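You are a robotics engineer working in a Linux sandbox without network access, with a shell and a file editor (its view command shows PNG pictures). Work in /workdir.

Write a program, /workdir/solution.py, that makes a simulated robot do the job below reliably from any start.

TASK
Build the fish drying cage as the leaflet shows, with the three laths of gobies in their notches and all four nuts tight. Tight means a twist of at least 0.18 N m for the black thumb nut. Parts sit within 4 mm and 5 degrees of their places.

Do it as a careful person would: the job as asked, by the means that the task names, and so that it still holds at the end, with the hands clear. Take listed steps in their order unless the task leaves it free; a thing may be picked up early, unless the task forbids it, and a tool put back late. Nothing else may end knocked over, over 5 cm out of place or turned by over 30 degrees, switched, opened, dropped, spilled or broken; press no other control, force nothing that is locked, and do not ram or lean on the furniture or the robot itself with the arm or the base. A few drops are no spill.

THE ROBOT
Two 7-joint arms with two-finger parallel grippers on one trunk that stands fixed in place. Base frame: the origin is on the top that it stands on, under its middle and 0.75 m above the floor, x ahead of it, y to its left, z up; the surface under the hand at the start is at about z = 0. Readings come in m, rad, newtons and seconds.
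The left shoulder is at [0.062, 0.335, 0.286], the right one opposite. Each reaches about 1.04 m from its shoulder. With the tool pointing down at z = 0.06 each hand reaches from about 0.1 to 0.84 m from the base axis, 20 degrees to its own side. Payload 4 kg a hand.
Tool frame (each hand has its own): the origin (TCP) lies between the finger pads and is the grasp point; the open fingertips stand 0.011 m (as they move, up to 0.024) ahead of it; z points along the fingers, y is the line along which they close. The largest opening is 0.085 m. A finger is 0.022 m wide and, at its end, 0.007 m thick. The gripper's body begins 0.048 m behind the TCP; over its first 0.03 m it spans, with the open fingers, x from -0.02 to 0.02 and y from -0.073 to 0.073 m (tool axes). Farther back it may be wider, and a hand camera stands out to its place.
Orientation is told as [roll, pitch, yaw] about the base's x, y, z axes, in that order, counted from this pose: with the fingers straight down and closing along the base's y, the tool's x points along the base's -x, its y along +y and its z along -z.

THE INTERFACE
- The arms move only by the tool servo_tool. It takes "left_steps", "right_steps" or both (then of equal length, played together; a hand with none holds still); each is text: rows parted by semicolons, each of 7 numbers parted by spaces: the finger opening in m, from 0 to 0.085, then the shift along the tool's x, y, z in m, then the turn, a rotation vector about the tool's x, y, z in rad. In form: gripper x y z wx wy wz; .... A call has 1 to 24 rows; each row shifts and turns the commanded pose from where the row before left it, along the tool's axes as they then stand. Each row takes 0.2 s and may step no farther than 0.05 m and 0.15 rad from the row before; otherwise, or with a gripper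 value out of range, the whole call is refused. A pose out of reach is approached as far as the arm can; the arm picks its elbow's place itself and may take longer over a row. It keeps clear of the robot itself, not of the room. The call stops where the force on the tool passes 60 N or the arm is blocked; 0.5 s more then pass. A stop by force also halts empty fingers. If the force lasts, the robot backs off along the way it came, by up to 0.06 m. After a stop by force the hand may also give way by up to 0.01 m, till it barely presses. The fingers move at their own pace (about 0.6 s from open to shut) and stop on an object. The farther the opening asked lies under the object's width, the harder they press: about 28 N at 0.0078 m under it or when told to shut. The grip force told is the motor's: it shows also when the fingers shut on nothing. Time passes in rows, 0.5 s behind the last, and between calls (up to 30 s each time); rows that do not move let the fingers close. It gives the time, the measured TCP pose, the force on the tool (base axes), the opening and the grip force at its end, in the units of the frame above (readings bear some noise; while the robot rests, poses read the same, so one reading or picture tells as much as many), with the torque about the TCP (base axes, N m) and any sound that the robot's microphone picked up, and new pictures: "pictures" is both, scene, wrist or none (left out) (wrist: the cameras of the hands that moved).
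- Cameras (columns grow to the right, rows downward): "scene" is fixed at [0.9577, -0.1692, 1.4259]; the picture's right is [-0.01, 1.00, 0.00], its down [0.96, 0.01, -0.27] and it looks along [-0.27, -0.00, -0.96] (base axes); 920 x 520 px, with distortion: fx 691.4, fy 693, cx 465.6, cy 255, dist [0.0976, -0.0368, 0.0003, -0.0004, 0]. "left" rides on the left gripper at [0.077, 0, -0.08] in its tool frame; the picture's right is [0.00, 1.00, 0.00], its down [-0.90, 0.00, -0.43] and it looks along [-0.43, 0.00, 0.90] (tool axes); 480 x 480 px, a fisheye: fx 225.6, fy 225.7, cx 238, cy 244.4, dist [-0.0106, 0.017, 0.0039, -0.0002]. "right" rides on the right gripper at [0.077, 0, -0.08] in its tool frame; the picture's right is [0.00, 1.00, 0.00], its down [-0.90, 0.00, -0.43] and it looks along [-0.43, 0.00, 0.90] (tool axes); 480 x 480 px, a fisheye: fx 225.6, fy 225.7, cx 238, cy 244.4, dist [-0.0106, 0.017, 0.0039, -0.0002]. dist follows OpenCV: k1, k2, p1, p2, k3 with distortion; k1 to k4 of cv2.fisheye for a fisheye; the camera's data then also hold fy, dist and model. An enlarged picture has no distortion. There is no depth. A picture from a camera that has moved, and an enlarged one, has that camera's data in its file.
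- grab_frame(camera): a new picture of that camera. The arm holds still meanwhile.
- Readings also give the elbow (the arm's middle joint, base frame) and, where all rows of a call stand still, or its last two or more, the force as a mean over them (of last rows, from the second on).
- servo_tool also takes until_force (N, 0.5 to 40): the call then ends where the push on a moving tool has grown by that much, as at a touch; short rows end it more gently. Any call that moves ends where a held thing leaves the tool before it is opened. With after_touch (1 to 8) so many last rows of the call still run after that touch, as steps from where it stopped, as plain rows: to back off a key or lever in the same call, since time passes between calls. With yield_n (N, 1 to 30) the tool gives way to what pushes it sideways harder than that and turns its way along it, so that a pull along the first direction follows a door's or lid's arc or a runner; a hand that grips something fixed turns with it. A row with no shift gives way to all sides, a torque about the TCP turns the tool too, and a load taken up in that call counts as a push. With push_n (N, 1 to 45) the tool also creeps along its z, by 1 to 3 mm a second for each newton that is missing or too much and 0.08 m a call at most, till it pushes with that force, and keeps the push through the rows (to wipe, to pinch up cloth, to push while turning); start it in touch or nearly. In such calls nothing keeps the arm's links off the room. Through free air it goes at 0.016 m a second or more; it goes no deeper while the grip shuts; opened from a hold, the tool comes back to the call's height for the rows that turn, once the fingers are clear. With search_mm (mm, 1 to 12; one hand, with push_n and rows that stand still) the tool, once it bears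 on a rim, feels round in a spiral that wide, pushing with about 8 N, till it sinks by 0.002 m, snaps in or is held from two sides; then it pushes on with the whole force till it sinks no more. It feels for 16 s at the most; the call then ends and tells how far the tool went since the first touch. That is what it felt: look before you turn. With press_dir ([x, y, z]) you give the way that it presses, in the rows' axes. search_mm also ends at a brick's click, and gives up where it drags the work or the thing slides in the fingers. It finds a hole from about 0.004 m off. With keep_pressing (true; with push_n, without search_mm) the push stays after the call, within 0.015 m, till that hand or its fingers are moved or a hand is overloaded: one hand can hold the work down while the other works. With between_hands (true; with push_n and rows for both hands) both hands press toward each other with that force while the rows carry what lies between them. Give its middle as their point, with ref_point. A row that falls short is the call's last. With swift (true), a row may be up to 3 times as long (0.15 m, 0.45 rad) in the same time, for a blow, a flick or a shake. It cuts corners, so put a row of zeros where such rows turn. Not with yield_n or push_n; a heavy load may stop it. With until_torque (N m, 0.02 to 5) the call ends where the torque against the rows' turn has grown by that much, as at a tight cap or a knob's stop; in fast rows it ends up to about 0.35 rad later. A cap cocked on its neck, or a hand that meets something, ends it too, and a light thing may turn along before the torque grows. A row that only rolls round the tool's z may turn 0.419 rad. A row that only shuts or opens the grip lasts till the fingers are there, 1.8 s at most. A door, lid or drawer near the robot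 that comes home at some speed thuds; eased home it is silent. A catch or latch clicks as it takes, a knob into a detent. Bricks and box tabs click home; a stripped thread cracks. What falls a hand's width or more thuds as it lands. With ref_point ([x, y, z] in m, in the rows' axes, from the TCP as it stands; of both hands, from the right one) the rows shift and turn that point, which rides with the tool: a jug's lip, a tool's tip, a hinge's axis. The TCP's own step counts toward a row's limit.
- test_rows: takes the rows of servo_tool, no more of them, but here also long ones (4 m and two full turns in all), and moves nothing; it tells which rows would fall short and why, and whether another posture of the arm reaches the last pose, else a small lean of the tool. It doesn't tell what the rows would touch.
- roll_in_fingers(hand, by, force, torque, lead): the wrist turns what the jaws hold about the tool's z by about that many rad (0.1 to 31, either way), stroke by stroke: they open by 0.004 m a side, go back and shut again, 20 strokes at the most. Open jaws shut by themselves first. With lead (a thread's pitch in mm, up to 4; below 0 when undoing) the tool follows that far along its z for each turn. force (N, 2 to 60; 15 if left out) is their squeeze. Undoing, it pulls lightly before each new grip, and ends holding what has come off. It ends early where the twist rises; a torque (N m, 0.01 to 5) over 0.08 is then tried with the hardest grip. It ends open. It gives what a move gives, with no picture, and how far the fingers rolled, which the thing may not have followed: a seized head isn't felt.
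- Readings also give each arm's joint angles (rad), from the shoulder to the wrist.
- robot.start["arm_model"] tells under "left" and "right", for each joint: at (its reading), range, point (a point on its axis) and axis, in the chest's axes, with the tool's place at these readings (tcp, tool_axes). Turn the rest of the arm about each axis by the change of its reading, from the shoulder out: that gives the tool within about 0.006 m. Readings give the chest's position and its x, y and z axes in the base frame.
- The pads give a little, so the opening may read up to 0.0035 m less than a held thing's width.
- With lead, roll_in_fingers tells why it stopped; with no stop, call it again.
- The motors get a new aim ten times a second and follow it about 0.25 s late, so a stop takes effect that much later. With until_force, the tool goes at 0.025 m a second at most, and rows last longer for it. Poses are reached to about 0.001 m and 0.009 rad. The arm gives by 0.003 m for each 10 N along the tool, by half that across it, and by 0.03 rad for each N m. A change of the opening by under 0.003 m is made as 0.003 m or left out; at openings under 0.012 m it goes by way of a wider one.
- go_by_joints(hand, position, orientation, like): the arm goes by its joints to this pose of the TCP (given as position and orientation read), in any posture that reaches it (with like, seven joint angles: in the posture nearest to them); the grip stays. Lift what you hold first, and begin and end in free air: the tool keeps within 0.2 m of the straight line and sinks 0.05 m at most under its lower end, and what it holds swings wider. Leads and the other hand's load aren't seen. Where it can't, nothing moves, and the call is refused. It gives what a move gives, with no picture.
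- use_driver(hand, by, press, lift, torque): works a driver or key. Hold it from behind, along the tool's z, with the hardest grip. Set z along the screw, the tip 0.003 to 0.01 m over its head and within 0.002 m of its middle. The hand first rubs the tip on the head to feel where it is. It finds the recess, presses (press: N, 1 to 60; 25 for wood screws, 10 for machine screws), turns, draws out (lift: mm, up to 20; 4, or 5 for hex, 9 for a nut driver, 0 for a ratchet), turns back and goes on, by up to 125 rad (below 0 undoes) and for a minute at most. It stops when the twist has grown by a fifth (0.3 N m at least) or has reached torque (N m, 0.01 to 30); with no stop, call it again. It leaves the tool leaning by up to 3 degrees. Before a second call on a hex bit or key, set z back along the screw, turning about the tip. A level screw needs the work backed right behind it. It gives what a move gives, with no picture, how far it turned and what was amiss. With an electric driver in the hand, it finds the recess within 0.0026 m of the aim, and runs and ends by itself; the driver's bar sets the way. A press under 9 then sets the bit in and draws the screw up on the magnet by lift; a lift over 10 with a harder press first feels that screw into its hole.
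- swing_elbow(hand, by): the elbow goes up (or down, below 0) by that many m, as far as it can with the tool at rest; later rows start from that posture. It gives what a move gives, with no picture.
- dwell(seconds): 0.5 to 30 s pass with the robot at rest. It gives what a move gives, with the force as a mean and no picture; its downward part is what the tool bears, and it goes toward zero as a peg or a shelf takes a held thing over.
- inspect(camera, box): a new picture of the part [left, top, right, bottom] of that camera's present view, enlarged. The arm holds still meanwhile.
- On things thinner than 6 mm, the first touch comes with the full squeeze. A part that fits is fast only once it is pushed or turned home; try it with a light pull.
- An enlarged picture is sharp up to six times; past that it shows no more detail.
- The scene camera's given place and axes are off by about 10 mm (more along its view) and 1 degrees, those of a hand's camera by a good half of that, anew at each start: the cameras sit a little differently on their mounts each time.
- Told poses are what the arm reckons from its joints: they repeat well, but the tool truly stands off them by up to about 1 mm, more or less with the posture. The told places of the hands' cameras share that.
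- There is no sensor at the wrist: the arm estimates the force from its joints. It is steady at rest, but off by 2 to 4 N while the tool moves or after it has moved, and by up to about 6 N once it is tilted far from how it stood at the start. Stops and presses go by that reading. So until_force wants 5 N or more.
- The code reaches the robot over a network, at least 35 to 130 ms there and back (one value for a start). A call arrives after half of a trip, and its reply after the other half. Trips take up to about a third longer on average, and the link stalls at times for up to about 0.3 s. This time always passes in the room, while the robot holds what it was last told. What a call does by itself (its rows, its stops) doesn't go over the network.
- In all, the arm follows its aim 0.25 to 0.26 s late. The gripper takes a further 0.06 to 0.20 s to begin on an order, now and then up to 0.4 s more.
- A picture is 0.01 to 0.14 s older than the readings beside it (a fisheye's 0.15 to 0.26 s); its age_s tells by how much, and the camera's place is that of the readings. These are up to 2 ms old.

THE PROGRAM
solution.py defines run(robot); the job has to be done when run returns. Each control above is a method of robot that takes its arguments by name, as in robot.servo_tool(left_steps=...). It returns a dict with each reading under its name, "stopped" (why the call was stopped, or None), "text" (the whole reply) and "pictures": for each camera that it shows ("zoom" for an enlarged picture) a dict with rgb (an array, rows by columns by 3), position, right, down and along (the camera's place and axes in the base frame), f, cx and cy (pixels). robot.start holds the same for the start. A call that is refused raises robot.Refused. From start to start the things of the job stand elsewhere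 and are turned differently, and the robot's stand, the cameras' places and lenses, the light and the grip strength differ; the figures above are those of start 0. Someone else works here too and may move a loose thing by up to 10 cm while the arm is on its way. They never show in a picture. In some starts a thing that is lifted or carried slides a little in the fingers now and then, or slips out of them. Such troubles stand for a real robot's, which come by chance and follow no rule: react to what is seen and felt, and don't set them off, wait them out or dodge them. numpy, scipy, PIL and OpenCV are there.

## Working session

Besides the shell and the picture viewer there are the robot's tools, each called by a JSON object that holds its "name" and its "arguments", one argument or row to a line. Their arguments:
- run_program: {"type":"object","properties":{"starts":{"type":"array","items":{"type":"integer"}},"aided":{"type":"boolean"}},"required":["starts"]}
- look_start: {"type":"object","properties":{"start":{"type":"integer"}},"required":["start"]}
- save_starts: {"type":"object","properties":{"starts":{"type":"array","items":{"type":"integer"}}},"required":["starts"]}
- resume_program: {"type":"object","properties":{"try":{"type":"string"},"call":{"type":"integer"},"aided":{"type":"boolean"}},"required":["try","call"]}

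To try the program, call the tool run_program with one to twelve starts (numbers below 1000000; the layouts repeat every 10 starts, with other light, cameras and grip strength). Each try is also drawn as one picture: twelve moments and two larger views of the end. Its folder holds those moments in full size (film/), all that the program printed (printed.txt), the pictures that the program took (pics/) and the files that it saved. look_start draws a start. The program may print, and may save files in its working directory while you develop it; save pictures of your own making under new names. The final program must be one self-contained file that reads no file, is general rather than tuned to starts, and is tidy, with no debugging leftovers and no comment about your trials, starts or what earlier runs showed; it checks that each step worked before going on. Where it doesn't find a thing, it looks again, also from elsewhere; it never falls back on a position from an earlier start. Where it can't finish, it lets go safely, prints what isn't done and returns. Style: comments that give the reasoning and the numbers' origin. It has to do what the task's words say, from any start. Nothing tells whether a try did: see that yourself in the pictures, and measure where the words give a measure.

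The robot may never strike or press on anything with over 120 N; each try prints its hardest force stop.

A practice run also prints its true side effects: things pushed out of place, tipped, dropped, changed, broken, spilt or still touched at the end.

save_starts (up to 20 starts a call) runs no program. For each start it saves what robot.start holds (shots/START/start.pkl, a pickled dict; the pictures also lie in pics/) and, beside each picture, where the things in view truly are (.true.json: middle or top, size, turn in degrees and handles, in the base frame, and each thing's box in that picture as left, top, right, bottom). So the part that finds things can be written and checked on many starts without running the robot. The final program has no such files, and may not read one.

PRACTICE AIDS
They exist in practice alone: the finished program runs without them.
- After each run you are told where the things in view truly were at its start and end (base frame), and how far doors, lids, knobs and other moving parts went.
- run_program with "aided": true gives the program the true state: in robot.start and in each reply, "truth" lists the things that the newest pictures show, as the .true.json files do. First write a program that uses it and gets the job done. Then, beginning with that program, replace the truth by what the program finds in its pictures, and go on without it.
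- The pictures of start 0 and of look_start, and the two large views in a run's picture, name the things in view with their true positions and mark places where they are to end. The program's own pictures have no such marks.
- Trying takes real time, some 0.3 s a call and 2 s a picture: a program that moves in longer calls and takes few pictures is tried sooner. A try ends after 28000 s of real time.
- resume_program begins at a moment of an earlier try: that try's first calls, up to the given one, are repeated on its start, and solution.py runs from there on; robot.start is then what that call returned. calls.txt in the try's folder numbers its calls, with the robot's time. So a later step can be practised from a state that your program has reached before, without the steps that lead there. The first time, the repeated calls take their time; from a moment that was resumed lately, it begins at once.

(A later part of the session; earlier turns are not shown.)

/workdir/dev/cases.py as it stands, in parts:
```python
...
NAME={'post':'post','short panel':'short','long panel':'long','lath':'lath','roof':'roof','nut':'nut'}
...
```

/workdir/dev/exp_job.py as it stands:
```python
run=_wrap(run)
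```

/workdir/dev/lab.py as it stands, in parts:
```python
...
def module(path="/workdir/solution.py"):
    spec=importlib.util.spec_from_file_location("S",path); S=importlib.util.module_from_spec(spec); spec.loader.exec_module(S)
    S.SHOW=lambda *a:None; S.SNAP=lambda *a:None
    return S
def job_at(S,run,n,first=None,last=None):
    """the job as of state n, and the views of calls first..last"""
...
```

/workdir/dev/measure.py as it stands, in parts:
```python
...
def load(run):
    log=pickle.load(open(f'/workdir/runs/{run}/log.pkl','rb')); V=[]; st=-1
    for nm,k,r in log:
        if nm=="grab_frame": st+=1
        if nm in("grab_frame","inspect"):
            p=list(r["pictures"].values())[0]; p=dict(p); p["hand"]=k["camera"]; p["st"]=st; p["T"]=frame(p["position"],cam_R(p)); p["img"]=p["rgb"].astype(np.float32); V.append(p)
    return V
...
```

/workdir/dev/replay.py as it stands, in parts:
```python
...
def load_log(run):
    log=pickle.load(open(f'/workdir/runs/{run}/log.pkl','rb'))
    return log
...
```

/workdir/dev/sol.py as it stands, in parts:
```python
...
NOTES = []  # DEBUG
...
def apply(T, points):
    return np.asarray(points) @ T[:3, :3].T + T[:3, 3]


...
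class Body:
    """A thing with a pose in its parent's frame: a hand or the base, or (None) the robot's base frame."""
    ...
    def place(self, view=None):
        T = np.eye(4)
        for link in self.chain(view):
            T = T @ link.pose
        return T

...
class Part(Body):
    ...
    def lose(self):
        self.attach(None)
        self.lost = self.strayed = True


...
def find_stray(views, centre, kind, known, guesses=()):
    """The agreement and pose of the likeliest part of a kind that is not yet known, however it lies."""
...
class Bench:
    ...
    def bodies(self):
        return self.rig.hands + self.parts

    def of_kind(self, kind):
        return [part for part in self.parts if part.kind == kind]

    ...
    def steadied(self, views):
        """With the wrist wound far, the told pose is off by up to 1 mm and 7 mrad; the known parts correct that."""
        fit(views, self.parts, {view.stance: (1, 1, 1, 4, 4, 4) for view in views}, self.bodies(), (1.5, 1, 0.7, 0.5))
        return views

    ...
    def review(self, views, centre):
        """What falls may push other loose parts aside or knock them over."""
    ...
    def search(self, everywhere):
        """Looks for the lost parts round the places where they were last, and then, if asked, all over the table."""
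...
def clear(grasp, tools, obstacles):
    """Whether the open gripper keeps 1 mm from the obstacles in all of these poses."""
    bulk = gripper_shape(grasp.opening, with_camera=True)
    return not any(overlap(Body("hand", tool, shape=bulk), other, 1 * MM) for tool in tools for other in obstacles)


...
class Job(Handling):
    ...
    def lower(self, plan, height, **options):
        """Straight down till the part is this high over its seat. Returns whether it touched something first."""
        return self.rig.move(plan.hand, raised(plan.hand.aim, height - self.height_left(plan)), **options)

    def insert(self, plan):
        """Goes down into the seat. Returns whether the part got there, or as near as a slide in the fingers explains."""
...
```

```bash
cd /workdir; ls dev; cat dev/slides.py dev/after.py dev/lab.py dev/truth.py; ls runs | cut -c1-3 | sort | uniq -c | tr '\n' ' '; grep -l "slipped" runs/*/notes.txt | wc -l; grep -H "slipped" runs/*/notes.txt | cut -c1-120
```

```text
after.py
base0.py
cam.py
cases.py
dims.json
drops.py
ed.py
exp_drop.py
exp_job.py
exp_nut.py
exp_slip.py
exp_survey.py
g0.py
holds.py
hook.py
joints.py
k.py
kin.py
lab.py
m2.py
m3.py
m4.py
m5.py
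m6.py
m7.py
m8.py
m9.py
measure.py
mont.py
replay.py
show_drop.py
slide.py
slides.py
sol.py
stat.py
t1.py
t10.py
t11.py
t12.py
t13.py
t2.py
t3.py
t4.py
t5.py
t6.py
t7.py
t8.py
t9.py
truth.py
import sys; sys.path.insert(0,'/workdir/dev')
from replay import *
import glob,collections
from scipy.spatial.transform import Rotation
N=collections.Counter(); F=collections.defaultdict(list)
for d in sorted(glob.glob('/workdir/runs/01[4-9]*')+glob.glob('/workdir/runs/02*')):
    run=d.split('/')[-1]
    try: log=load_log(run)
    except Exception: continue
    held={}; ev=[]; picks=0
    for i,(nm,k,r) in enumerate(log):
        if 'left_opening' not in r: continue
        for h in ('left','right'):
            st=k.get(h+'_steps'); ask=float(st.split(';')[-1].split()[0]) if st else None
            p=np.array(r[h+'_position']); R=Rotation.from_euler('xyz',r[h+'_orientation']).as_matrix()@np.diag([-1,1,-1]); o=r[h+'_opening']
            T=r.get('truth') or []
            if ask==0 and o>0.004 and r[h+'_gripper_force']>5 and h not in held:
                c=[x for x in T if np.linalg.norm(np.array(x['centre'])-p)<0.1 and abs((R.T@(np.array(x['centre'])-p))[1])<0.014 and any(w in x['name'] for w in('post','panel','lath','nut','roof'))]
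                if c:
                    x=min(c,key=lambda x:np.linalg.norm((R.T@(np.array(x['centre'])-p))[:2])); held[h]=[x['name'],R.T@(np.array(x['centre'])-p),r['t'],i]; N[x['name']]+=1; picks+=1; F[x['name']].append(r[h+'_gripper_force'])
                continue
            if h not in held: continue
            if ask or nm=='roll_in_fingers': del held[h]; continue
            name,rel,t0,i0=held[h]
            if o<0.003 or 'left the tool' in (r.get('stopped') or '') and st: ev.append(f"{name.split()[0] if 'panel' in name else name.split()[-1] if 'lath' not in name else 'lath'} OUT@{r['t']-t0:.0f}s(p{picks})"); del held[h]; continue
            c=[R.T@(np.array(x['centre'])-p) for x in T if x['name']==name]
            if not c or st is None: continue
            new=min(c,key=lambda v:np.linalg.norm(v-rel))
            if np.linalg.norm(new-rel)>0.04: continue
            if new[2]-rel[2]>0.0028 and not r.get('stopped') and 'until_force' not in k or new[2]-rel[2]>0.004: ev.append(f"{name.split()[0] if 'panel' in name else name.split()[-1] if 'lath' not in name else 'lath'} {(new[2]-rel[2])*1e3:.0f}@{r['t']-t0:.0f}s(p{picks})")
            held[h][1]=new
    print(run[:3],run[9:],picks,'; '.join(ev)) if ev else None
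print(N,{k:np.percentile(v,[0,50,100]).round() for k,v in F.items()})
"""usage: after.py run:call,run:call,...  the zoom pictures of the next look round"""
from lab import *
ims=[]; per=int(sys.argv[2]) if sys.argv[2:] else 2
for a in sys.argv[1].split(','):
    run,i=a.split(':'); run=run if '_' in run else '019_start'+run; log=load_log(run); z=[(j,r) for j,(n,k,r) in enumerate(log) if j>int(i) and n=='inspect'][:5]
    for j,r in [z[0],z[2],z[4],z[1],z[3]][:per]:
        im=unpack(r)['pictures']['zoom']['rgb'][...,:3].copy(); cv2.putText(im,f"{run[-2:]} #{j}",(4,16),0,.6,(255,0,255),2); ims.append(im)
sheet(ims,'/tmp/a.png',4)
"""dev: load the current sources, a state and the views of a run"""
import sys; sys.path.insert(0,'/workdir/dev')
from replay import *
import importlib.util, os
def module(path="/workdir/solution.py"):
    spec=importlib.util.spec_from_file_location("S",path); S=importlib.util.module_from_spec(spec); spec.loader.exec_module(S)
    S.SHOW=lambda *a:None; S.SNAP=lambda *a:None
    return S
def job_at(S,run,n,first=None,last=None):
    """the job as of state n, and the views of calls first..last"""
    rp=Replay(run); job=S.Job(rp); S._load(job,pickle.load(open(f'/workdir/runs/{run}/state{n:04d}.pkl','rb')))
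    V={}; rig=job.rig
    if first:
        rp.i=first-3
        for name,k,r in rp.log[first-2:last+1]:
            if "refused" in r: rp.i+=1; continue
            r=rig.call(name,**k)
            if name in("grab_frame","inspect") and k["camera"]!="scene" and rp.i>=first:
                V[rp.i]=rig.view(rig.hands[k["camera"]=="right"],list(r["pictures"].values())[0])
    return job,V
import sys; sys.path.insert(0,'/workdir/dev')
from replay import *
# usage: truth.py run name first last : changes of the named things' true places
run=sys.argv[1]; log=load_log(run); name=sys.argv[2]; a,b=int(sys.argv[3]),int(sys.argv[4]); last=None
for j in range(a,min(b,len(log))):
    n,k,r=log[j]
    t=[(tuple(int(round(v*1000)) for v in x['centre']),x.get('yaw'),x.get('tilt')) for x in r.get("truth") or [] if name in x['name']]
    h=[(s[0],[int(round(v*1000)) for v in r[s+'_position']],round(r[s+'_opening']*1000)) for s in('left','right') if s+'_steps' in k or k.get('hand')==s or k.get('camera')==s] if 'left_position' in r else ''
    new=[x for x in t if last is None or x not in last]
    print(j,n[:5],r.get('t'),h,new if new else '', (r.get('stopped') or '')[:60])
    if t: last=t
      1 002       1 003       1 005       1 006       1 007      12 008       2 009       2 010       4 011       1 012       1 013      12 014       8 015      12 016      10 017      12 018      12 019 12
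runs/015_start31/notes.txt:    raise Trouble(f"the {hand.load.part.kind} slipped out of the {hand.name} hand")
runs/015_start31/notes.txt:<run_path>.Trouble: the long panel slipped out of the right hand
runs/015_start32/notes.txt:    raise Trouble(f"the {hand.load.part.kind} slipped out of the {hand.name} hand")
runs/015_start32/notes.txt:<run_path>.Trouble: the nut slipped out of the left hand
runs/016_start40/notes.txt:FAILED lath the lath slipped out of the right hand
runs/016_start41/notes.txt:FAILED roof the roof slipped out of the left hand
runs/016_start46/notes.txt:    raise Trouble(f"the {part.kind} slipped out of the {hand.name} hand")
runs/016_start46/notes.txt:<run_path>.Trouble: the long panel slipped out of the right hand
runs/016_start49/notes.txt:FAILED long panel the long panel slipped out of the right hand
runs/016_start52/notes.txt:FAILED lath the lath slipped out of the left hand
runs/017_start63/notes.txt:SETBACK #434 the lath slipped out of the right hand
runs/017_start64/notes.txt:SETBACK #390 the lath slipped out of the left hand
runs/018_start81/notes.txt:SETBACK #501 the long panel slipped out of the right hand
runs/019_start90/notes.txt:SETBACK #524 the long panel slipped out of the right hand
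runs/019_start99/notes.txt:SETBACK #452 the long panel slipped out of the right hand
```

```bash
cd /workdir; python3 dev/slides.py; cat dev/replay.py | head -60; grep -H "slipped\|FAILED\|Trouble" runs/014*/notes.txt | cut -c1-140 | head
```

```text
014 23 6 post 3@5s(p1); short 5@8s(p5)
014 24 10 short 6@7s(p6); lath OUT@4s(p10)
014 27 13 roof 3@3s(p12)
014 28 9 short 5@7s(p6); lath OUT@6s(p9)
015 20 17 nut 4@5s(p17)
015 23 7 post 3@6s(p1); short 18@3s(p6)
015 27 8 post 3@7s(p3); short 6@7s(p6)
015 29 19 lath 35@3s(p18); lath 28@4s(p18)
015 31 8 post 3@7s(p4); long OUT@2s(p8)
015 32 14 long 4@6s(p7); long 4@6s(p8); lath 6@7s(p10); nut OUT@4s(p14)
016 40 6 lath OUT@2s(p4)
016 41 10 roof OUT@3s(p10)
016 45 9 short 5@21s(p5); lath 11@3s(p8)
016 46 3 long OUT@29s(p3)
016 49 10 long OUT@4s(p7)
016 50 6 lath 3@8s(p3); lath 4@34s(p3)
016 52 6 lath OUT@4s(p5)
017 62 7 post 4@8s(p4)
017 63 15 lath OUT@3s(p10); lath 7@11s(p12); roof 4@32s(p14)
017 64 11 long 13@4s(p8); lath OUT@8s(p9); lath 4@20s(p10)
017 65 15 lath 4@9s(p10); roof 4@41s(p13); roof 6@52s(p13); roof 5@43s(p14); roof 7@70s(p14)
017 70 14 post 12@4s(p1); lath 3@9s(p11); roof 6@46s(p12)
018 72 21 lath 5@8s(p11)
018 73 21 long 5@9s(p7); long 4@11s(p8)
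018 74 11 post 3@7s(p2); long 5@9s(p8); lath 6@21s(p11)
018 75 15 long 4@9s(p7)
018 78 11 post 20@4s(p1); short 5@22s(p6); lath 6@8s(p9)
018 81 8 long 11@4s(p8); long 3@8s(p8); long OUT@171s(p8)
018 83 14 short 6@9s(p5); short 4@8s(p6)
019 90 12 long OUT@6s(p12)
019 91 7 short 6@8s(p5); short 6@5s(p6)
019 92 20 post 13@3s(p3); post 15@4s(p4); short 3@8s(p7)
019 99 11 long OUT@3s(p10); long 16@4s(p11)
Counter({'grooved post': 262, 'short gauze panel': 137, 'lath of gobies': 133, 'long gauze panel': 121, 'black thumb nut': 78, 'cage roof': 56}) {'grooved post': array([19., 31., 44.]), 'short gauze panel': array([18., 30., 42.]), 'long gauze panel': array([19., 31., 44.]), 'lath of gobies': array([21., 31., 44.]), 'cage roof': array([20., 26., 42.]), 'black thumb nut': array([20., 31., 41.])}
"""dev: load logs, replay them, draw overlays"""
import sys, pickle, importlib, cv2, numpy as np, glob
sys.path.insert(0,'/workdir/dev')
def load_log(run):
    log=pickle.load(open(f'/workdir/runs/{run}/log.pkl','rb'))
    return log
def unpack(r):
    r=dict(r)
    if r.get("pictures"): r["pictures"]={c:dict(p,rgb=cv2.imdecode(p["rgb"],1)) for c,p in r["pictures"].items()}
    return r
class End(BaseException): pass
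class Replay:
    class Refused(Exception): pass
    def __init__(s,run,stop=None):
        s.log=load_log(run); s.start=unpack(s.log[0][2]); s.i=0; s.stop=stop
    def __getattr__(s,name):
        def g(**k):
            s.i+=1
            if s.i>=len(s.log) or (s.stop and s.i>s.stop): raise End(f"end at {s.i}")
            n,kk,r=s.log[s.i]
            if n!=name: raise End(f"diverged at {s.i}: {name} vs {n}")
            if "refused" in r: raise s.Refused(r["refused"])
            return unpack(r)
        return g
def views_of(S,run,stop=None):
    """all views of a log, with a rig"""
    log=load_log(run); rp=Replay(run); rig=S.Rig(rp); V=[]
    for n,k,r in log[1:stop]:
        if "refused" in r: rp.i+=1; continue
        r=rig.call(n,**k)
        if n in("grab_frame","inspect") and k["camera"]!="scene":
            h=rig.hands[k["camera"]=="right"]; v=rig.view(h,list(r["pictures"].values())[0]); v.index=rp.i; V.append(v)
    return rig,V
def draw(S,view,bodies,blockers,up=1.5,label=""):
    im=cv2.resize(view.rgb.astype(np.uint8),None,fx=up,fy=up,interpolation=cv2.INTER_CUBIC)
    for c in S.contours([view],bodies,blockers):
        off,st=c.nearest_edges(0.3e-3); ok=(np.abs(off)<np.maximum(1,0.5e-3*c.scale))&(st>S.FAINT)
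        for u,cr,o in zip(c.pixels,c.crease,ok):
            cv2.circle(im,tuple(int(a) for a in np.round(((u+.5)*up-.5)*16)),14,((0,255,0) if not cr else (0,200,255)) if o else (255,0,0),-1,cv2.LINE_AA,4)
    cv2.putText(im,label,(4,16),0,.5,(255,0,255),1)
    return im
def sheet(ims,out,cols=3):
    ims=list(ims); h=max(i.shape[0] for i in ims); w=max(i.shape[1] for i in ims)
    ims=[np.pad(i,((0,h-i.shape[0]),(0,w-i.shape[1]),(0,0))) for i in ims]
    while len(ims)%cols: ims.append(ims[0]*0)
    cv2.imwrite(out,np.vstack([np.hstack(ims[i:i+cols]) for i in range(0,len(ims),cols)])[...,::-1])
runs/014_start20/notes.txt:    raise Trouble(f"the fingers met something on the way to the {part.kind}: {stopped}")
runs/014_start20/notes.txt:<run_path>.Trouble: the fingers met something on the way to the long panel: stopped in row 5 (right hand): the fo
runs/014_start21/notes.txt:    raise Trouble(f"the way is out of the {hand.name} hand's reach")
runs/014_start21/notes.txt:<run_path>.Trouble: the way is out of the left hand's reach
runs/014_start22/notes.txt:    raise Trouble(f"the fingers met something on the way to the {part.kind}: {stopped}")
runs/014_start22/notes.txt:<run_path>.Trouble: the fingers met something on the way to the long panel: stopped in row 4 (right hand): the fo
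runs/014_start23/notes.txt:    raise Trouble(f"the fingers met something on the way to the {part.kind}: {stopped}")
runs/014_start23/notes.txt:<run_path>.Trouble: the fingers met something on the way to the long panel: stopped in row 5 (right hand): the fo
runs/014_start24/notes.txt:    raise Trouble(f"the {hand.name} hand was stopped: {stopped}")
runs/014_start24/notes.txt:<run_path>.Trouble: the right hand was stopped: stopped in row 5 (right hand): the held thing left the tool; the 
```

```bash
cd /workdir; cat > dev/outs.py <<'EOF'
import sys; sys.path.insert(0,'/workdir/dev')
from replay import *
for run in sys.argv[1:]:
    log=load_log(run)
    for i,(n,k,r) in enumerate(log):
        if 'left the tool' in (r.get('stopped') or ''):
            h='left' if 'left hand' in r['stopped'] or 'left_steps' in k else 'right'
            p0=np.array(log[i-1][2][h+'_position'])*1e3; p=np.array(r[h+'_position'])*1e3
            print(run,i,h,'from',p0.round(),'to',p.round(),r['stopped'][:18], 'rows',len(k[h+'_steps'].split(';')), [l for l in r['text'].split('\n') if 'sound' in l.lower() or 'heard' in l.lower()])
            shown=set()
            for j in range(i,min(i+25,len(log))):
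                for x in log[j][2].get('truth') or []:
                    if any(w in x['name'] for w in('lath','long','roof','nut')) and abs(x.get('tilt',0))>3:
                        key=(x['name'],tuple(np.round(np.array(x['centre'])*200)))
                        if key not in shown: shown.add(key); print('    ',j,x['name'],(np.array(x['centre'])*1e3).round(),x.get('yaw'),x.get('tilt'))
EOF
python3 dev/outs.py 014_start24 014_start28 015_start31 015_start32 016_start40 016_start41 016_start49 016_start52 017_start63 017_start64 019_start90 019_start99 | cut -c1-170
```

```text
014_start24 307 right from [630. 104. 169.] to [629. 104. 323.] stopped in row 5 ( rows 24 ['heard: thud']
     307 lath of gobies [631. 112.  71.] -180.0 8
014_start28 286 left from [586. 111. 169.] to [524. -15. 328.] stopped in row 12  rows 23 ['heard: thud']
     286 lath of gobies [510.   3.  31.] -57.0 87Traceback (most recent call last):
  File "/workdir/dev/outs.py", line 8, in <module>
    p0=np.array(log[i-1][2][h+'_position'])*1e3; p=np.array(r[h+'_position'])*1e3
                ~~~~~~~~~~~^^^^^^^^^^^^^^^
KeyError: 'right_position'
```

```bash
cd /workdir; sed -i "s/p0=np.array(log\[i-1\]\[2\]\[h+'_position'\])\*1e3/p0=np.array([x[2] for x in log[:i] if h+'_position' in x[2]][-1][h+'_position'])*1e3/" dev/outs.py; python3 dev/outs.py 015_start31 015_start32 016_start40 016_start41 016_start49 016_start52 017_start63 017_start64 019_start90 019_start99 | cut -c1-170
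```

```text
015_start31 331 right from [ 502. -265.  138.] to [ 504. -265.  173.] stopped in row 4 ( rows 4 []
     331 long gauze panel [ 499. -265.   74.] 90.0 4
015_start32 613 left from [670. 129.  70.] to [670. 129. 154.] stopped in row 3 ( rows 15 []
016_start40 127 right from [585. 110. 135.] to [584. 110. 155.] stopped in row 5 ( rows 8 []
     127 long gauze panel [ 467. -465.   91.] 90.0 38
     127 long gauze panel [ 503. -465.   74.] 90.0 8
     144 long gauze panel [ 488. -465.   84.] 90.0 11
     144 long gauze panel [ 499. -464.   74.] 90.0 5
     146 long gauze panel [ 489. -467.   73.] 90.0 15
016_start41 304 left from [460. 311.  45.] to [460. 310.  74.] stopped in row 7 ( rows 8 []
     304 long gauze panel [ 441. -156.   63.] 72.0 52
     304 long gauze panel [ 488. -265.   74.] 90.0 7
016_start49 202 right from [ 424. -465.  138.] to [ 425. -465.  173.] stopped in row 9 ( rows 9 []
     202 long gauze panel [ 428. -467.   74.] 90.0 8
     202 long gauze panel [ 487. -465.   74.] 90.0 8
016_start52 160 left from [585. 311. 134.] to [585. 311. 170.] stopped in row 9 ( rows 9 []
     160 long gauze panel [ 428. -265.   74.] 90.0 8
     160 long gauze panel [ 487. -265.   74.] 90.0 8
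     177 long gauze panel [ 492. -265.   74.] 90.0 4
     181 long gauze panel [ 489. -265.  109.] 90.0 4
     182 long gauze panel [ 412. -265.   74.] 90.0 8
     182 long gauze panel [ 480. -293.  100.] 93.0 24
017_start63 434 right from [629. 105. 135.] to [629. 105. 162.] stopped in row 7 ( rows 9 []
017_start64 390 left from [586. 110. 170.] to [ 474. -122.  257.] stopped in row 20  rows 23 ['heard: thud']
019_start90 524 right from [ 504. -465.  172.] to [ 510. -408.  340.] stopped in row 11  rows 24 ['heard: thud']
     524 long gauze panel [ 570. -427.   41.] 96.0 90
019_start90 729 right from [ 550. -506.   66.] to [ 550. -506.   65.] stopped in row 1 ( rows 1 []
     729 long gauze panel [ 576. -420.   40.] 91.0 88
019_start99 452 right from [ 475. -176.  169.] to [ 471. -177.  342.] stopped in row 6 ( rows 13 []
     452 long gauze panel [ 471. -175.   67.] -30.0 77
     452 long gauze panel [ 503. -465.   74.] 90.0 8
     453 long gauze panel [ 471. -175.   68.] -29.0 79
```

```bash
cd /workdir/dev; for s in 84 88 89 95 94; do grep -A14 "DROP.*lath" ../runs/019_start$s/notes.txt | grep -v "   call\|cands\|base 0" | cut -c1-200 | head -12; echo; done; python3 after.py 84:689,88:555,89:549,95:515,94:529 2
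```

```text
DROP #689 lath row 11 at [561.8 -86.1 308.8]
SETBACK #689 forced drop of the lath
   fits [(4, 39)]
   fits [(7, 42), (1, 34), (2, 37), (7, 37)]
#707 guess lath 0.42 [559.6 -87.3 308. ]
   there 0.68 1620
   there 0.84 1719
== state 723 t 1034.0 fill
SETBACK #723 a lath is not to be seen
   fits [(4, 38)]
   fits [(10, 45), (12, 46), (7, 42), (2, 32)]
#741 guess lath 0.46 [560.2 -87.3 309.3]

DROP #555 lath row 12 at [497.  -67.3 309.9]
SETBACK #555 forced drop of the lath
   fits [(-10, 26)]
   fits [(-9, 26), (-9, 28), (7, 40), (-6, 30)]
#573 guess lath 0.40 [499.5 -66.5 310. ]
== state 589 t 800.9 fill
plan 
#597 pick lath left share 0.94 moved [ 0.2  0.   0.3 -4.4  0.8  0.5] [630.2 110.3 114.6]
   miss [ 0.8  0.8 -1.1 -7.6  2.1  2.2]
   there 0.89 105
   opening 8.0 33.8 [-0.9  0.6 -0.1]
   refit 0.97 0.97 [ 0.3  0.  -0.   0.   0.1  3.3] [ 0.3  0.  -0.   0.   0.1  3.3]

DROP #549 lath row 11 at [559.7 -85.4 307.5]
SETBACK #549 forced drop of the lath
   fits [(34, 63), (153, 53)]
   fits [(156, 54), (62, 43)]
#567 guess lath 0.54 [ 549.9 -178.5   73.5]
   there 0.87 1675
   there 0.88 1763
== state 583 t 728.6 fill
SETBACK #583 a lath is not to be seen
   fits [(23, 54)]
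   fits [(23, 54), (20, 52), (16, 49), (29, 60)]
#601 guess lath 0.60 [557.  -86.7 308.1]

DROP #515 lath row 11 at [542.2 -87.4 308.3]
SETBACK #515 forced drop of the lath
   fits [(9, 43), (598, 81), (598, 81), (570, 81), (582, 80), (585, 81), (614, 83)]
   fits [(568, 82), (437, 72)]
#533 guess lath 0.82 [597.3  34.5  21.5]
   fits [(737, 86), (756, 87), (754, 87), (754, 87), (741, 86), (757, 87), (747, 86), (350, 60)]
   fits [(751, 87), (381, 61)]
#549 close lath 0.87 (array([603.8, -10.4,  18. ]), 85)
   there 0.78 1703
== state 565 t 739.3 fill
plan 
#573 pick lath left share 0.96 moved [ 0.2  0.6  0.8 -3.9  2.2  0.9] [674.7 109.9 114.5]

DROP #529 lath row 14 at [ 477.1 -111.2  309.3]
SETBACK #529 forced drop of the lath
   elbow [  77.3   36.    49.4  157.3  -18.2  125.  -228.1]
   fits [(-16, 20), (156, 56), (143, 54), (141, 53), (122, 51), (135, 51)]
   fits [(146, 55), (137, 53), (37, 47)]
#549 guess lath 0.55 [ 525.1 -185.9   43. ]
== state 565 t 780.0 fill
plan 
#573 pick lath left share 0.97 moved [ 0.7 -0.1 -0.1 -4.3  2.6 -0.6] [630.  110.8 114.7]
   miss [-0.5 -0.8 -1.4  2.4 -3.8 -0.8]
   miss [-0.5 -1.  -0.5  2.8 -3.5 -0.7]
   there 0.91 91
```

View /tmp/a.png

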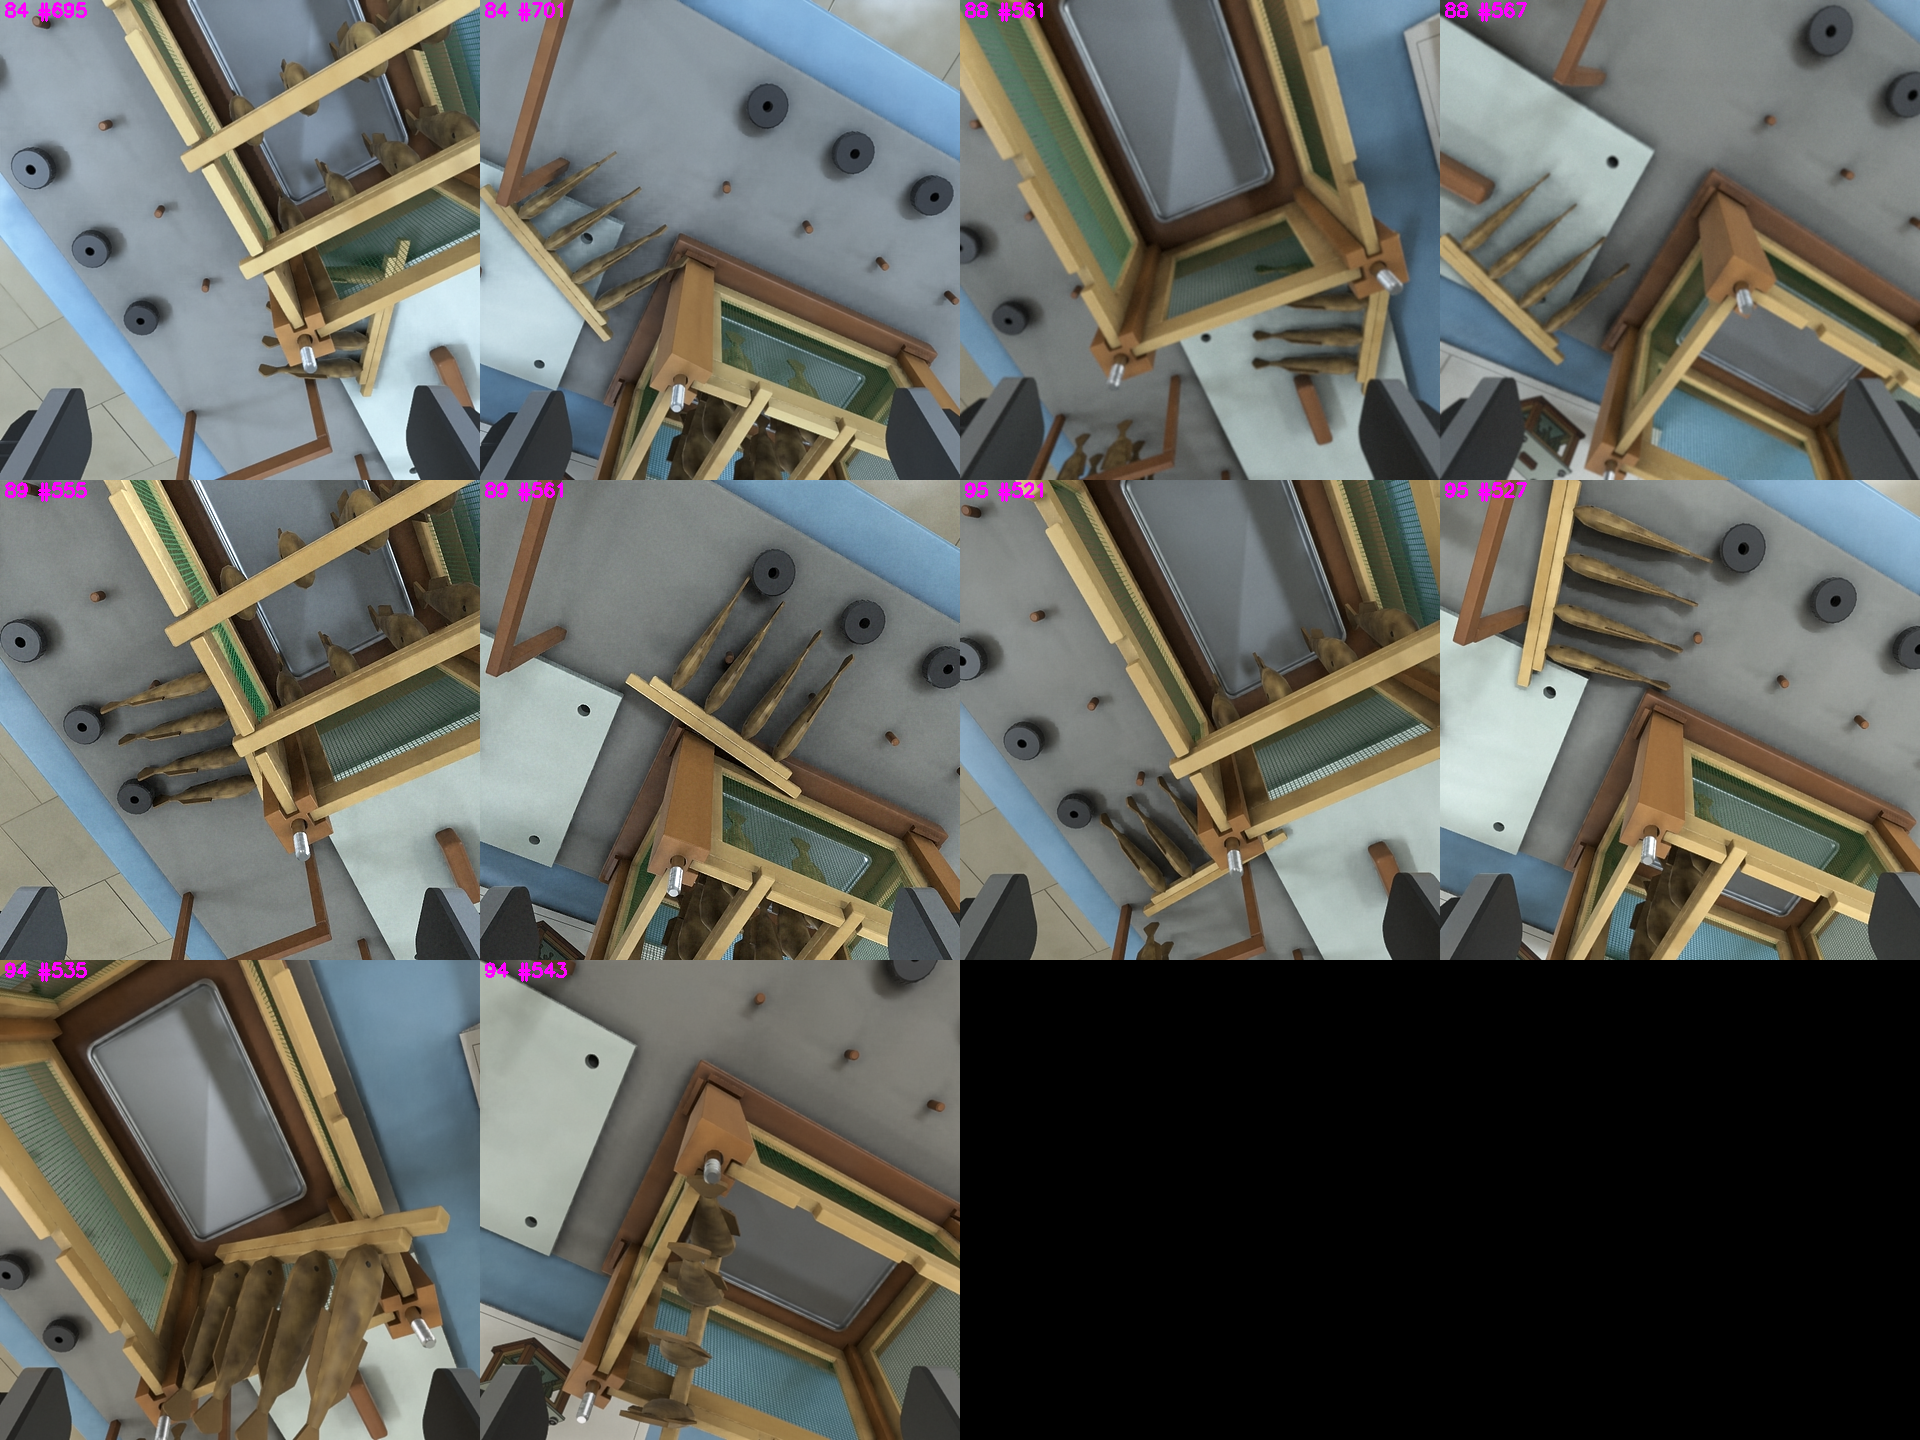

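```bash
cd /workdir/dev; cat t13.py cases.py t11.py | cut -c1-260; cat ed.py
```

```text
from drops import *
import time
from cases import NAME
S=module("/tmp/sol_t13.py"); np.set_printoptions(precision=0,suppress=True,linewidth=200)
D=drops('016'); steady=int(sys.argv[1])
for j,d in enumerate(D):
    job,V=job_at(S,d['run'],d['state'],d['state']+3,d['last']); V=list(V.values()); log=job.rig.robot.log; b=job.bench
    lost=min([p for p in b.kit if p.lost and p.kind==d['kind']],key=lambda p:np.linalg.norm(p.pose[:3,3]-d['at']))
    centre=S.apply(lost.pose,lost.shape.middle); t0=time.time(); S.NOTES.clear()
    T={}
    for i in range(d['state'],d['last']+1):
        for x in log[i][2].get('truth') or []:
            if NAME[d['kind']] in x['name']: T[tuple(x['centre'])]=x
    if steady: b.steadied(V)
    b.review(V,np.r_[centre[:2],0.04])
    share,pose=S.find_stray(V,centre,d['kind'],b.bodies())
    new=[x for x in T.values() if all(np.linalg.norm(S.apply(p.place(),p.shape.middle)-x['centre'])>0.004 for p in b.of_kind(d['kind']))]
    if pose is None or not new: print(j,d['kind'].replace(' ','_'),share,-1,0,flush=True); continue
    mid=S.apply(pose,S.SHAPES[d['kind']].middle); x=min(new,key=lambda x:np.linalg.norm(mid-x['centre']))
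    print(j,d['kind'].replace(' ','_'),'%.2f %.1f %.1f'%(share,np.linalg.norm(mid-x['centre'])*1e3,(mid-x['centre'])[2]*1e3),flush=True)
"""dev: the pick / held / far moments of runs, with truth"""
from lab import *
import re,glob
from scipy.spatial.transform import Rotation
NAME={'post':'post','short panel':'short','long panel':'long','lath':'lath','roof':'roof','nut':'nut'}
def cases(prefix,kinds):
    for f in sorted(glob.glob('/workdir/runs/'+prefix+'*/notes.txt')):
        run=f.split('/')[-2]; c=None; state=None
        for l in open(f):
            if l.startswith('== state'): state=int(l.split()[2])
            if l.startswith('SETBACK'): break
            m=re.search(r'#(\d+) pick (.*?) (left|right) share.*\[(.*)\]',l)
            if m: c=dict(run=run,state=state,pick=int(m.group(1)),kind=m.group(2),hand=m.group(3),at=np.array(re.findall(r'-?[\d.]+',m.group(4)),float)*1e-3)
            m=re.search(r'#(\d+) +held share.*-> \[(.*)\]',l)
            if m: c['held']=int(m.group(1)); c['h0']=np.array(m.group(2).split(),float)*1e-3
            m=re.search(r'#(\d+) far share',l)
            if m and c and 'far' not in c:
                c['far']=int(m.group(1))
                if c['kind'] in kinds: yield c
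def burst(log,i):
    j=i
    while log[j][0]!='grab_frame': j-=1
    return j,i
def truth_at(log,i,kind,near):
    for j in range(i,i-6,-1):
        t=[x for x in log[j][2].get('truth') or [] if NAME[kind] in x['name']]
        t=[x for x in t if np.linalg.norm(np.array(x['centre'])-near)<0.03]
        if t: return t[0]
def views_at(S,job,log,i):
    rp=job.rig.robot; a,b=burst(log,i); k=a
    while 'left_position' not in log[k][2]: k-=1
    rp.i=k-1; V=[]
    for name,kw,r in log[k:b+1]:
        r=job.rig.call(name,**kw)
        if rp.i>=a: V.append(job.rig.view(job.rig.hands[kw['camera']=='right'],list(r['pictures'].values())[0]))
    return V
from drops import *
import time
from cases import NAME
S=module(); np.set_printoptions(precision=0,suppress=True,linewidth=200)
D=drops(sys.argv[3] if sys.argv[3:] else '016'); kinds=sys.argv[1].split(','); ims=[]
sel=[j for j,d in enumerate(D) if d['kind'] in kinds or str(j) in kinds]
for j in sel:
    d=D[j]; job,V=job_at(S,d['run'],d['state'],d['state']+3,d['last']); V=list(V.values()); log=job.rig.robot.log; b=job.bench
    lost=min([p for p in b.kit if p.lost and p.kind==d['kind']],key=lambda p:np.linalg.norm(p.pose[:3,3]-d['at']))
    centre=S.apply(lost.pose,lost.shape.middle); t0=time.time(); S.NOTES.clear()
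    T=[]
    for i in range(d['state'],d['last']+1): T=log[i][2].get('truth') or T
    T={}
    for i in range(d['state'],d['last']+1):
        for x in log[i][2].get('truth') or []:
            if NAME[d['kind']] in x['name']: T[tuple(x['centre'])]=x
    b.steadied(V); b.review(V,np.r_[centre[:2],0.04])
    share,pose=S.find_stray(V,centre,d['kind'],b.bodies())
    new=[x for x in T.values() if all(np.linalg.norm(S.apply(p.place(),p.shape.middle)-x['centre'])>0.004 for p in b.of_kind(d['kind']))]
    if pose is None: print(j,d['kind'],'none',[(x['centre'],x['tilt']) for x in new]); continue
    body=S.Body(d['kind'],pose); mid=S.apply(pose,body.shape.middle)
    x=min(new,key=lambda x:np.linalg.norm(mid-x['centre'])) if new else None
    print(j,d['run'][-2:],d['kind'],'%.2f'%share,'tilt %.0f'%np.degrees(np.arccos(np.clip(pose[2,2],-1,1))),x and (x['tilt'],np.array(x['centre'])*1e3,(mid-x['centre'])*1e3),'%.0fs'%(time.time()-t0),*[' '.join(n.split()) for n in S.NOTES if len(sys.argv)>2 and
    v=max(V,key=lambda v:v.focal[0]*v.inside(v.project(S.apply(pose,body.shape.corners))).all()); im=draw(S,v,[body],b.bodies()+[body],2)
    c=np.clip(v.project(mid)[0]*2,190,960-190).astype(int); im=im[c[1]-190:c[1]+190,c[0]-190:c[0]+190].copy(); cv2.putText(im,f"{j} {share:.2f}",(4,16),0,.6,(255,0,255),2); ims.append(im)
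sheet(ims,'/tmp/f_%s.png'%kinds[0].replace(' ',''),5)
def sub(path,a,b,n=1):
    path='/workdir/src/'+path if '/' not in path else path
    s=open(path).read(); assert s.count(a)>=1,(path,a); open(path,'w').write(s.replace(a,b) if n==0 else s.replace(a,b,n))
```

```bash
cd /workdir/dev; cat drops.py; cat > finds.py <<'EOF'
"""dev: the first search after each drop or slip of a run, for the finder's tests"""
from lab import *
import re,glob
from cases import NAME
def finds(prefix):
    out=[]
    for f in sorted(glob.glob('/workdir/runs/'+prefix+'*/notes.txt')):
        run=f.split('/')[-2]; state=pick=d=None; dirty=False
        for l in open(f):
            if l.startswith('== state'): state=int(l.split()[2])
            m=re.search(r'#(\d+) pick (.*?) (left|right) share.*\[(.*)\]',l)
            if m: pick=np.array(re.findall(r'-?[\d.]+',m.group(4)),float)*1e-3
            m=re.search(r'SETBACK #(\d+) (?:forced drop of the (.*)|the (.*) slipped)',l)
            if m: d=dict(run=run,state=state,first=int(m.group(1)),kind=m.group(2) or m.group(3),pick=pick)
            m=re.search(r'#(\d+) guess',l)
            if m and d: d['last']=int(m.group(1)); out.append(d); d=None
    return out
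def case(S,d):
    job,V=job_at(S,d['run'],d['state'],d['first']+2,d['last']); V=list(V.values()); log=job.rig.robot.log; b=job.bench
    for h in job.rig.hands:
        if h.load: h.load.part.lose(); h.load=None
    parts=[p for p in b.kit if p.kind==d['kind'] and p.parent is None]
    part=min(parts,key=lambda p:np.linalg.norm(p.pose[:3,3]-d['pick'])); part.lose()
    r=log[d['first']][2]; k=log[d['first']][1]
    j=d['first']
    while not any('_steps' in x for x in log[j][1]): j-=1
    h='left' if 'left_steps' in log[j][1] else 'right'; centre=np.r_[log[j][2][h+'_position'][:2],0.04]
    T={}
    for i in range(d['first']+2,d['last']+1):
        for x in log[i][2].get('truth') or []:
            if NAME[d['kind']] in x['name']: T[tuple(x['centre'])]=x
    new=[x for x in T.values() if all(np.linalg.norm(S.apply(p.place(),p.shape.middle)-x['centre'])>0.006 for p in b.of_kind(d['kind']))]
    return job,V,centre,new,part
EOF
cat > t14.py <<'EOF'
from finds import *
import time
S=module("/workdir/dev/sol.py"); np.set_printoptions(precision=0,suppress=True,linewidth=200)
D=finds(sys.argv[1]); kinds=sys.argv[2].split(','); ims=[]
for j,d in enumerate(D):
    if not(d['kind'] in kinds or str(j) in kinds or kinds==['all']): continue
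    job,V,centre,new,part=case(S,d); b=job.bench; t0=time.time(); S.NOTES.clear()
    b.steadied(V); b.review(V,centre)
    share,pose=S.find_stray(V,centre,d['kind'],b.bodies())
    if pose is None or not new: print(j,d['run'][-2:],d['kind'],share,'none',[(np.array(x['centre'])*1e3,x['tilt']) for x in new[-1:]],flush=True); continue
    body=S.Body(d['kind'],pose); mid=S.apply(pose,body.shape.middle); x=min(new,key=lambda x:np.linalg.norm(mid-x['centre']))
    print(j,d['run'][-2:],d['kind'],'%.2f'%share,'tilt %.0f'%np.degrees(np.arccos(np.clip(pose[2,2],-1,1))),x['tilt'],np.array(x['centre'])*1e3,(mid-x['centre'])*1e3,'%.0fs'%(time.time()-t0),*[' '.join(n.split()) for n in S.NOTES if sys.argv[3:]],flush=True)
EOF
cd ..; ./build.sh dev/exp_job.py; cat src/*.py dev/hook.py > dev/sol.py; cd dev; python3 t14.py 019 all
```

```text
from lab import *
import re
def drops(prefix='016'):
    out=[]
    for run in sorted(os.listdir('/workdir/runs')):
        if not run.startswith(prefix): continue
        L=open(f'/workdir/runs/{run}/notes.txt').read().split('\n')
        for i,l in enumerate(L):
            if l.startswith('DROP'):
                try:
                    st=[m for m in L[i:i+4] if m.startswith('== state')][0]; lk=[m for m in L[i:i+5] if m.startswith('LOOKED')][0]
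                except IndexError: continue
                kind=re.match(r'DROP #\d+ (.*) row',l).group(1)
                at=np.array([float(x) for x in re.findall(r'-?[\d.]+',l.split(' at ')[1])])*1e-3
                out.append(dict(run=run,kind=kind,state=int(st.split()[2]),last=int(lk.split('#')[1]),at=at))
    return out
if __name__=="__main__":
    D=drops(); print(len(D))
    for kind in ("post","short panel","long panel","lath","nut","roof"):
        ims=[]
        for j,d in enumerate(D):
            if d['kind']!=kind: continue
            log=load_log(d['run']); z=[unpack(r)['pictures']['zoom']['rgb'] for n,k,r in log[d['state']:d['last']+1] if n=='inspect']
            im=cv2.resize(z[0][...,:3],(380,380),interpolation=cv2.INTER_AREA); cv2.putText(im,f"{j} {d['run'][-2:]} {kind} {z[0].shape[0]}",(4,16),0,.5,(255,0,255),1); ims.append(im)
        print(kind,len(ims))
        sheet(ims[:24],f"/tmp/d_{kind.replace(' ','')}.png",6 if len(ims)>12 else 4)
2300 solution.py
0 84 post 0.86 tilt 95 95 [ 354. -311.   18.] [ 0. -1.  1.] 23s
1 84 lath 0.73 tilt 134 99 [534.   0.  33.] [-11.   8.  26.] 12s
2 85 short panel 0.90 tilt 76 77 [ 493. -308.   68.] [ 0. -0. -1.] 24s
3 86 long panel 0.88 tilt 8 8 [ 503. -265.   74.] [ 1. -1.  1.] 15s
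4 86 nut 0.86 tilt 0 0 [658. -69.  16.] [ 0.  0. -0.] 8s
5 88 short panel 0.82 tilt 0 0 [ 473. -275.   95.] [-0.  0. -1.] 27s
6 88 lath 0.55 tilt 85 86 [431.  22.  28.] [  47. -205.   13.] 14s
7 89 lath 0.54 tilt 102 79 [605. -93.  29.] [-11. -89.  56.] 12s
8 90 post 0.88 tilt 108 108 [ 349. -259.   32.] [-0. -0.  0.] 20s
9 90 long panel 0.93 tilt 90 90 [ 570. -427.   41.] [ 1. -0. -1.] 15s
10 91 short panel 0.87 tilt 149 31 [ 523. -166.   66.] [-2. -1. -1.] 28s
11 92 long panel 0.83 tilt 0 0 [409.  24.  95.] [-0.  0. -1.] 20s
12 92 nut 0.85 tilt 0 0 [673. -80.  16.] [-0. -1. -0.] 9s
13 93 post 0.93 tilt 168 12 [500. -79.  97.] [-1. -0. -0.] 11s
14 93 long panel 0.88 tilt 78 78 [ 457. -355.   24.] [ 1. -1. -0.] 12s
15 94 short panel 0.90 tilt 180 0 [474. -76.  95.] [ 1.  1. -1.] 14s
16 94 lath 0.53 tilt 58 136 [469. -99. 165.] [  17.  -86. -142.] 11s
17 95 lath 0.82 tilt 81 86 [604. -10.  19.] [-1.  1. -5.] 13s
18 99 post 0.88 tilt 180 0 [537. -75. 101.] [ 0. -0. -0.] 12s
19 99 long panel 0.90 tilt 79 79 [ 471. -175.   68.] [ 1. -0. -0.] 18s
20 99 long panel 0.0 none [(array([ 487., -361.,   62.]), 37)]
```

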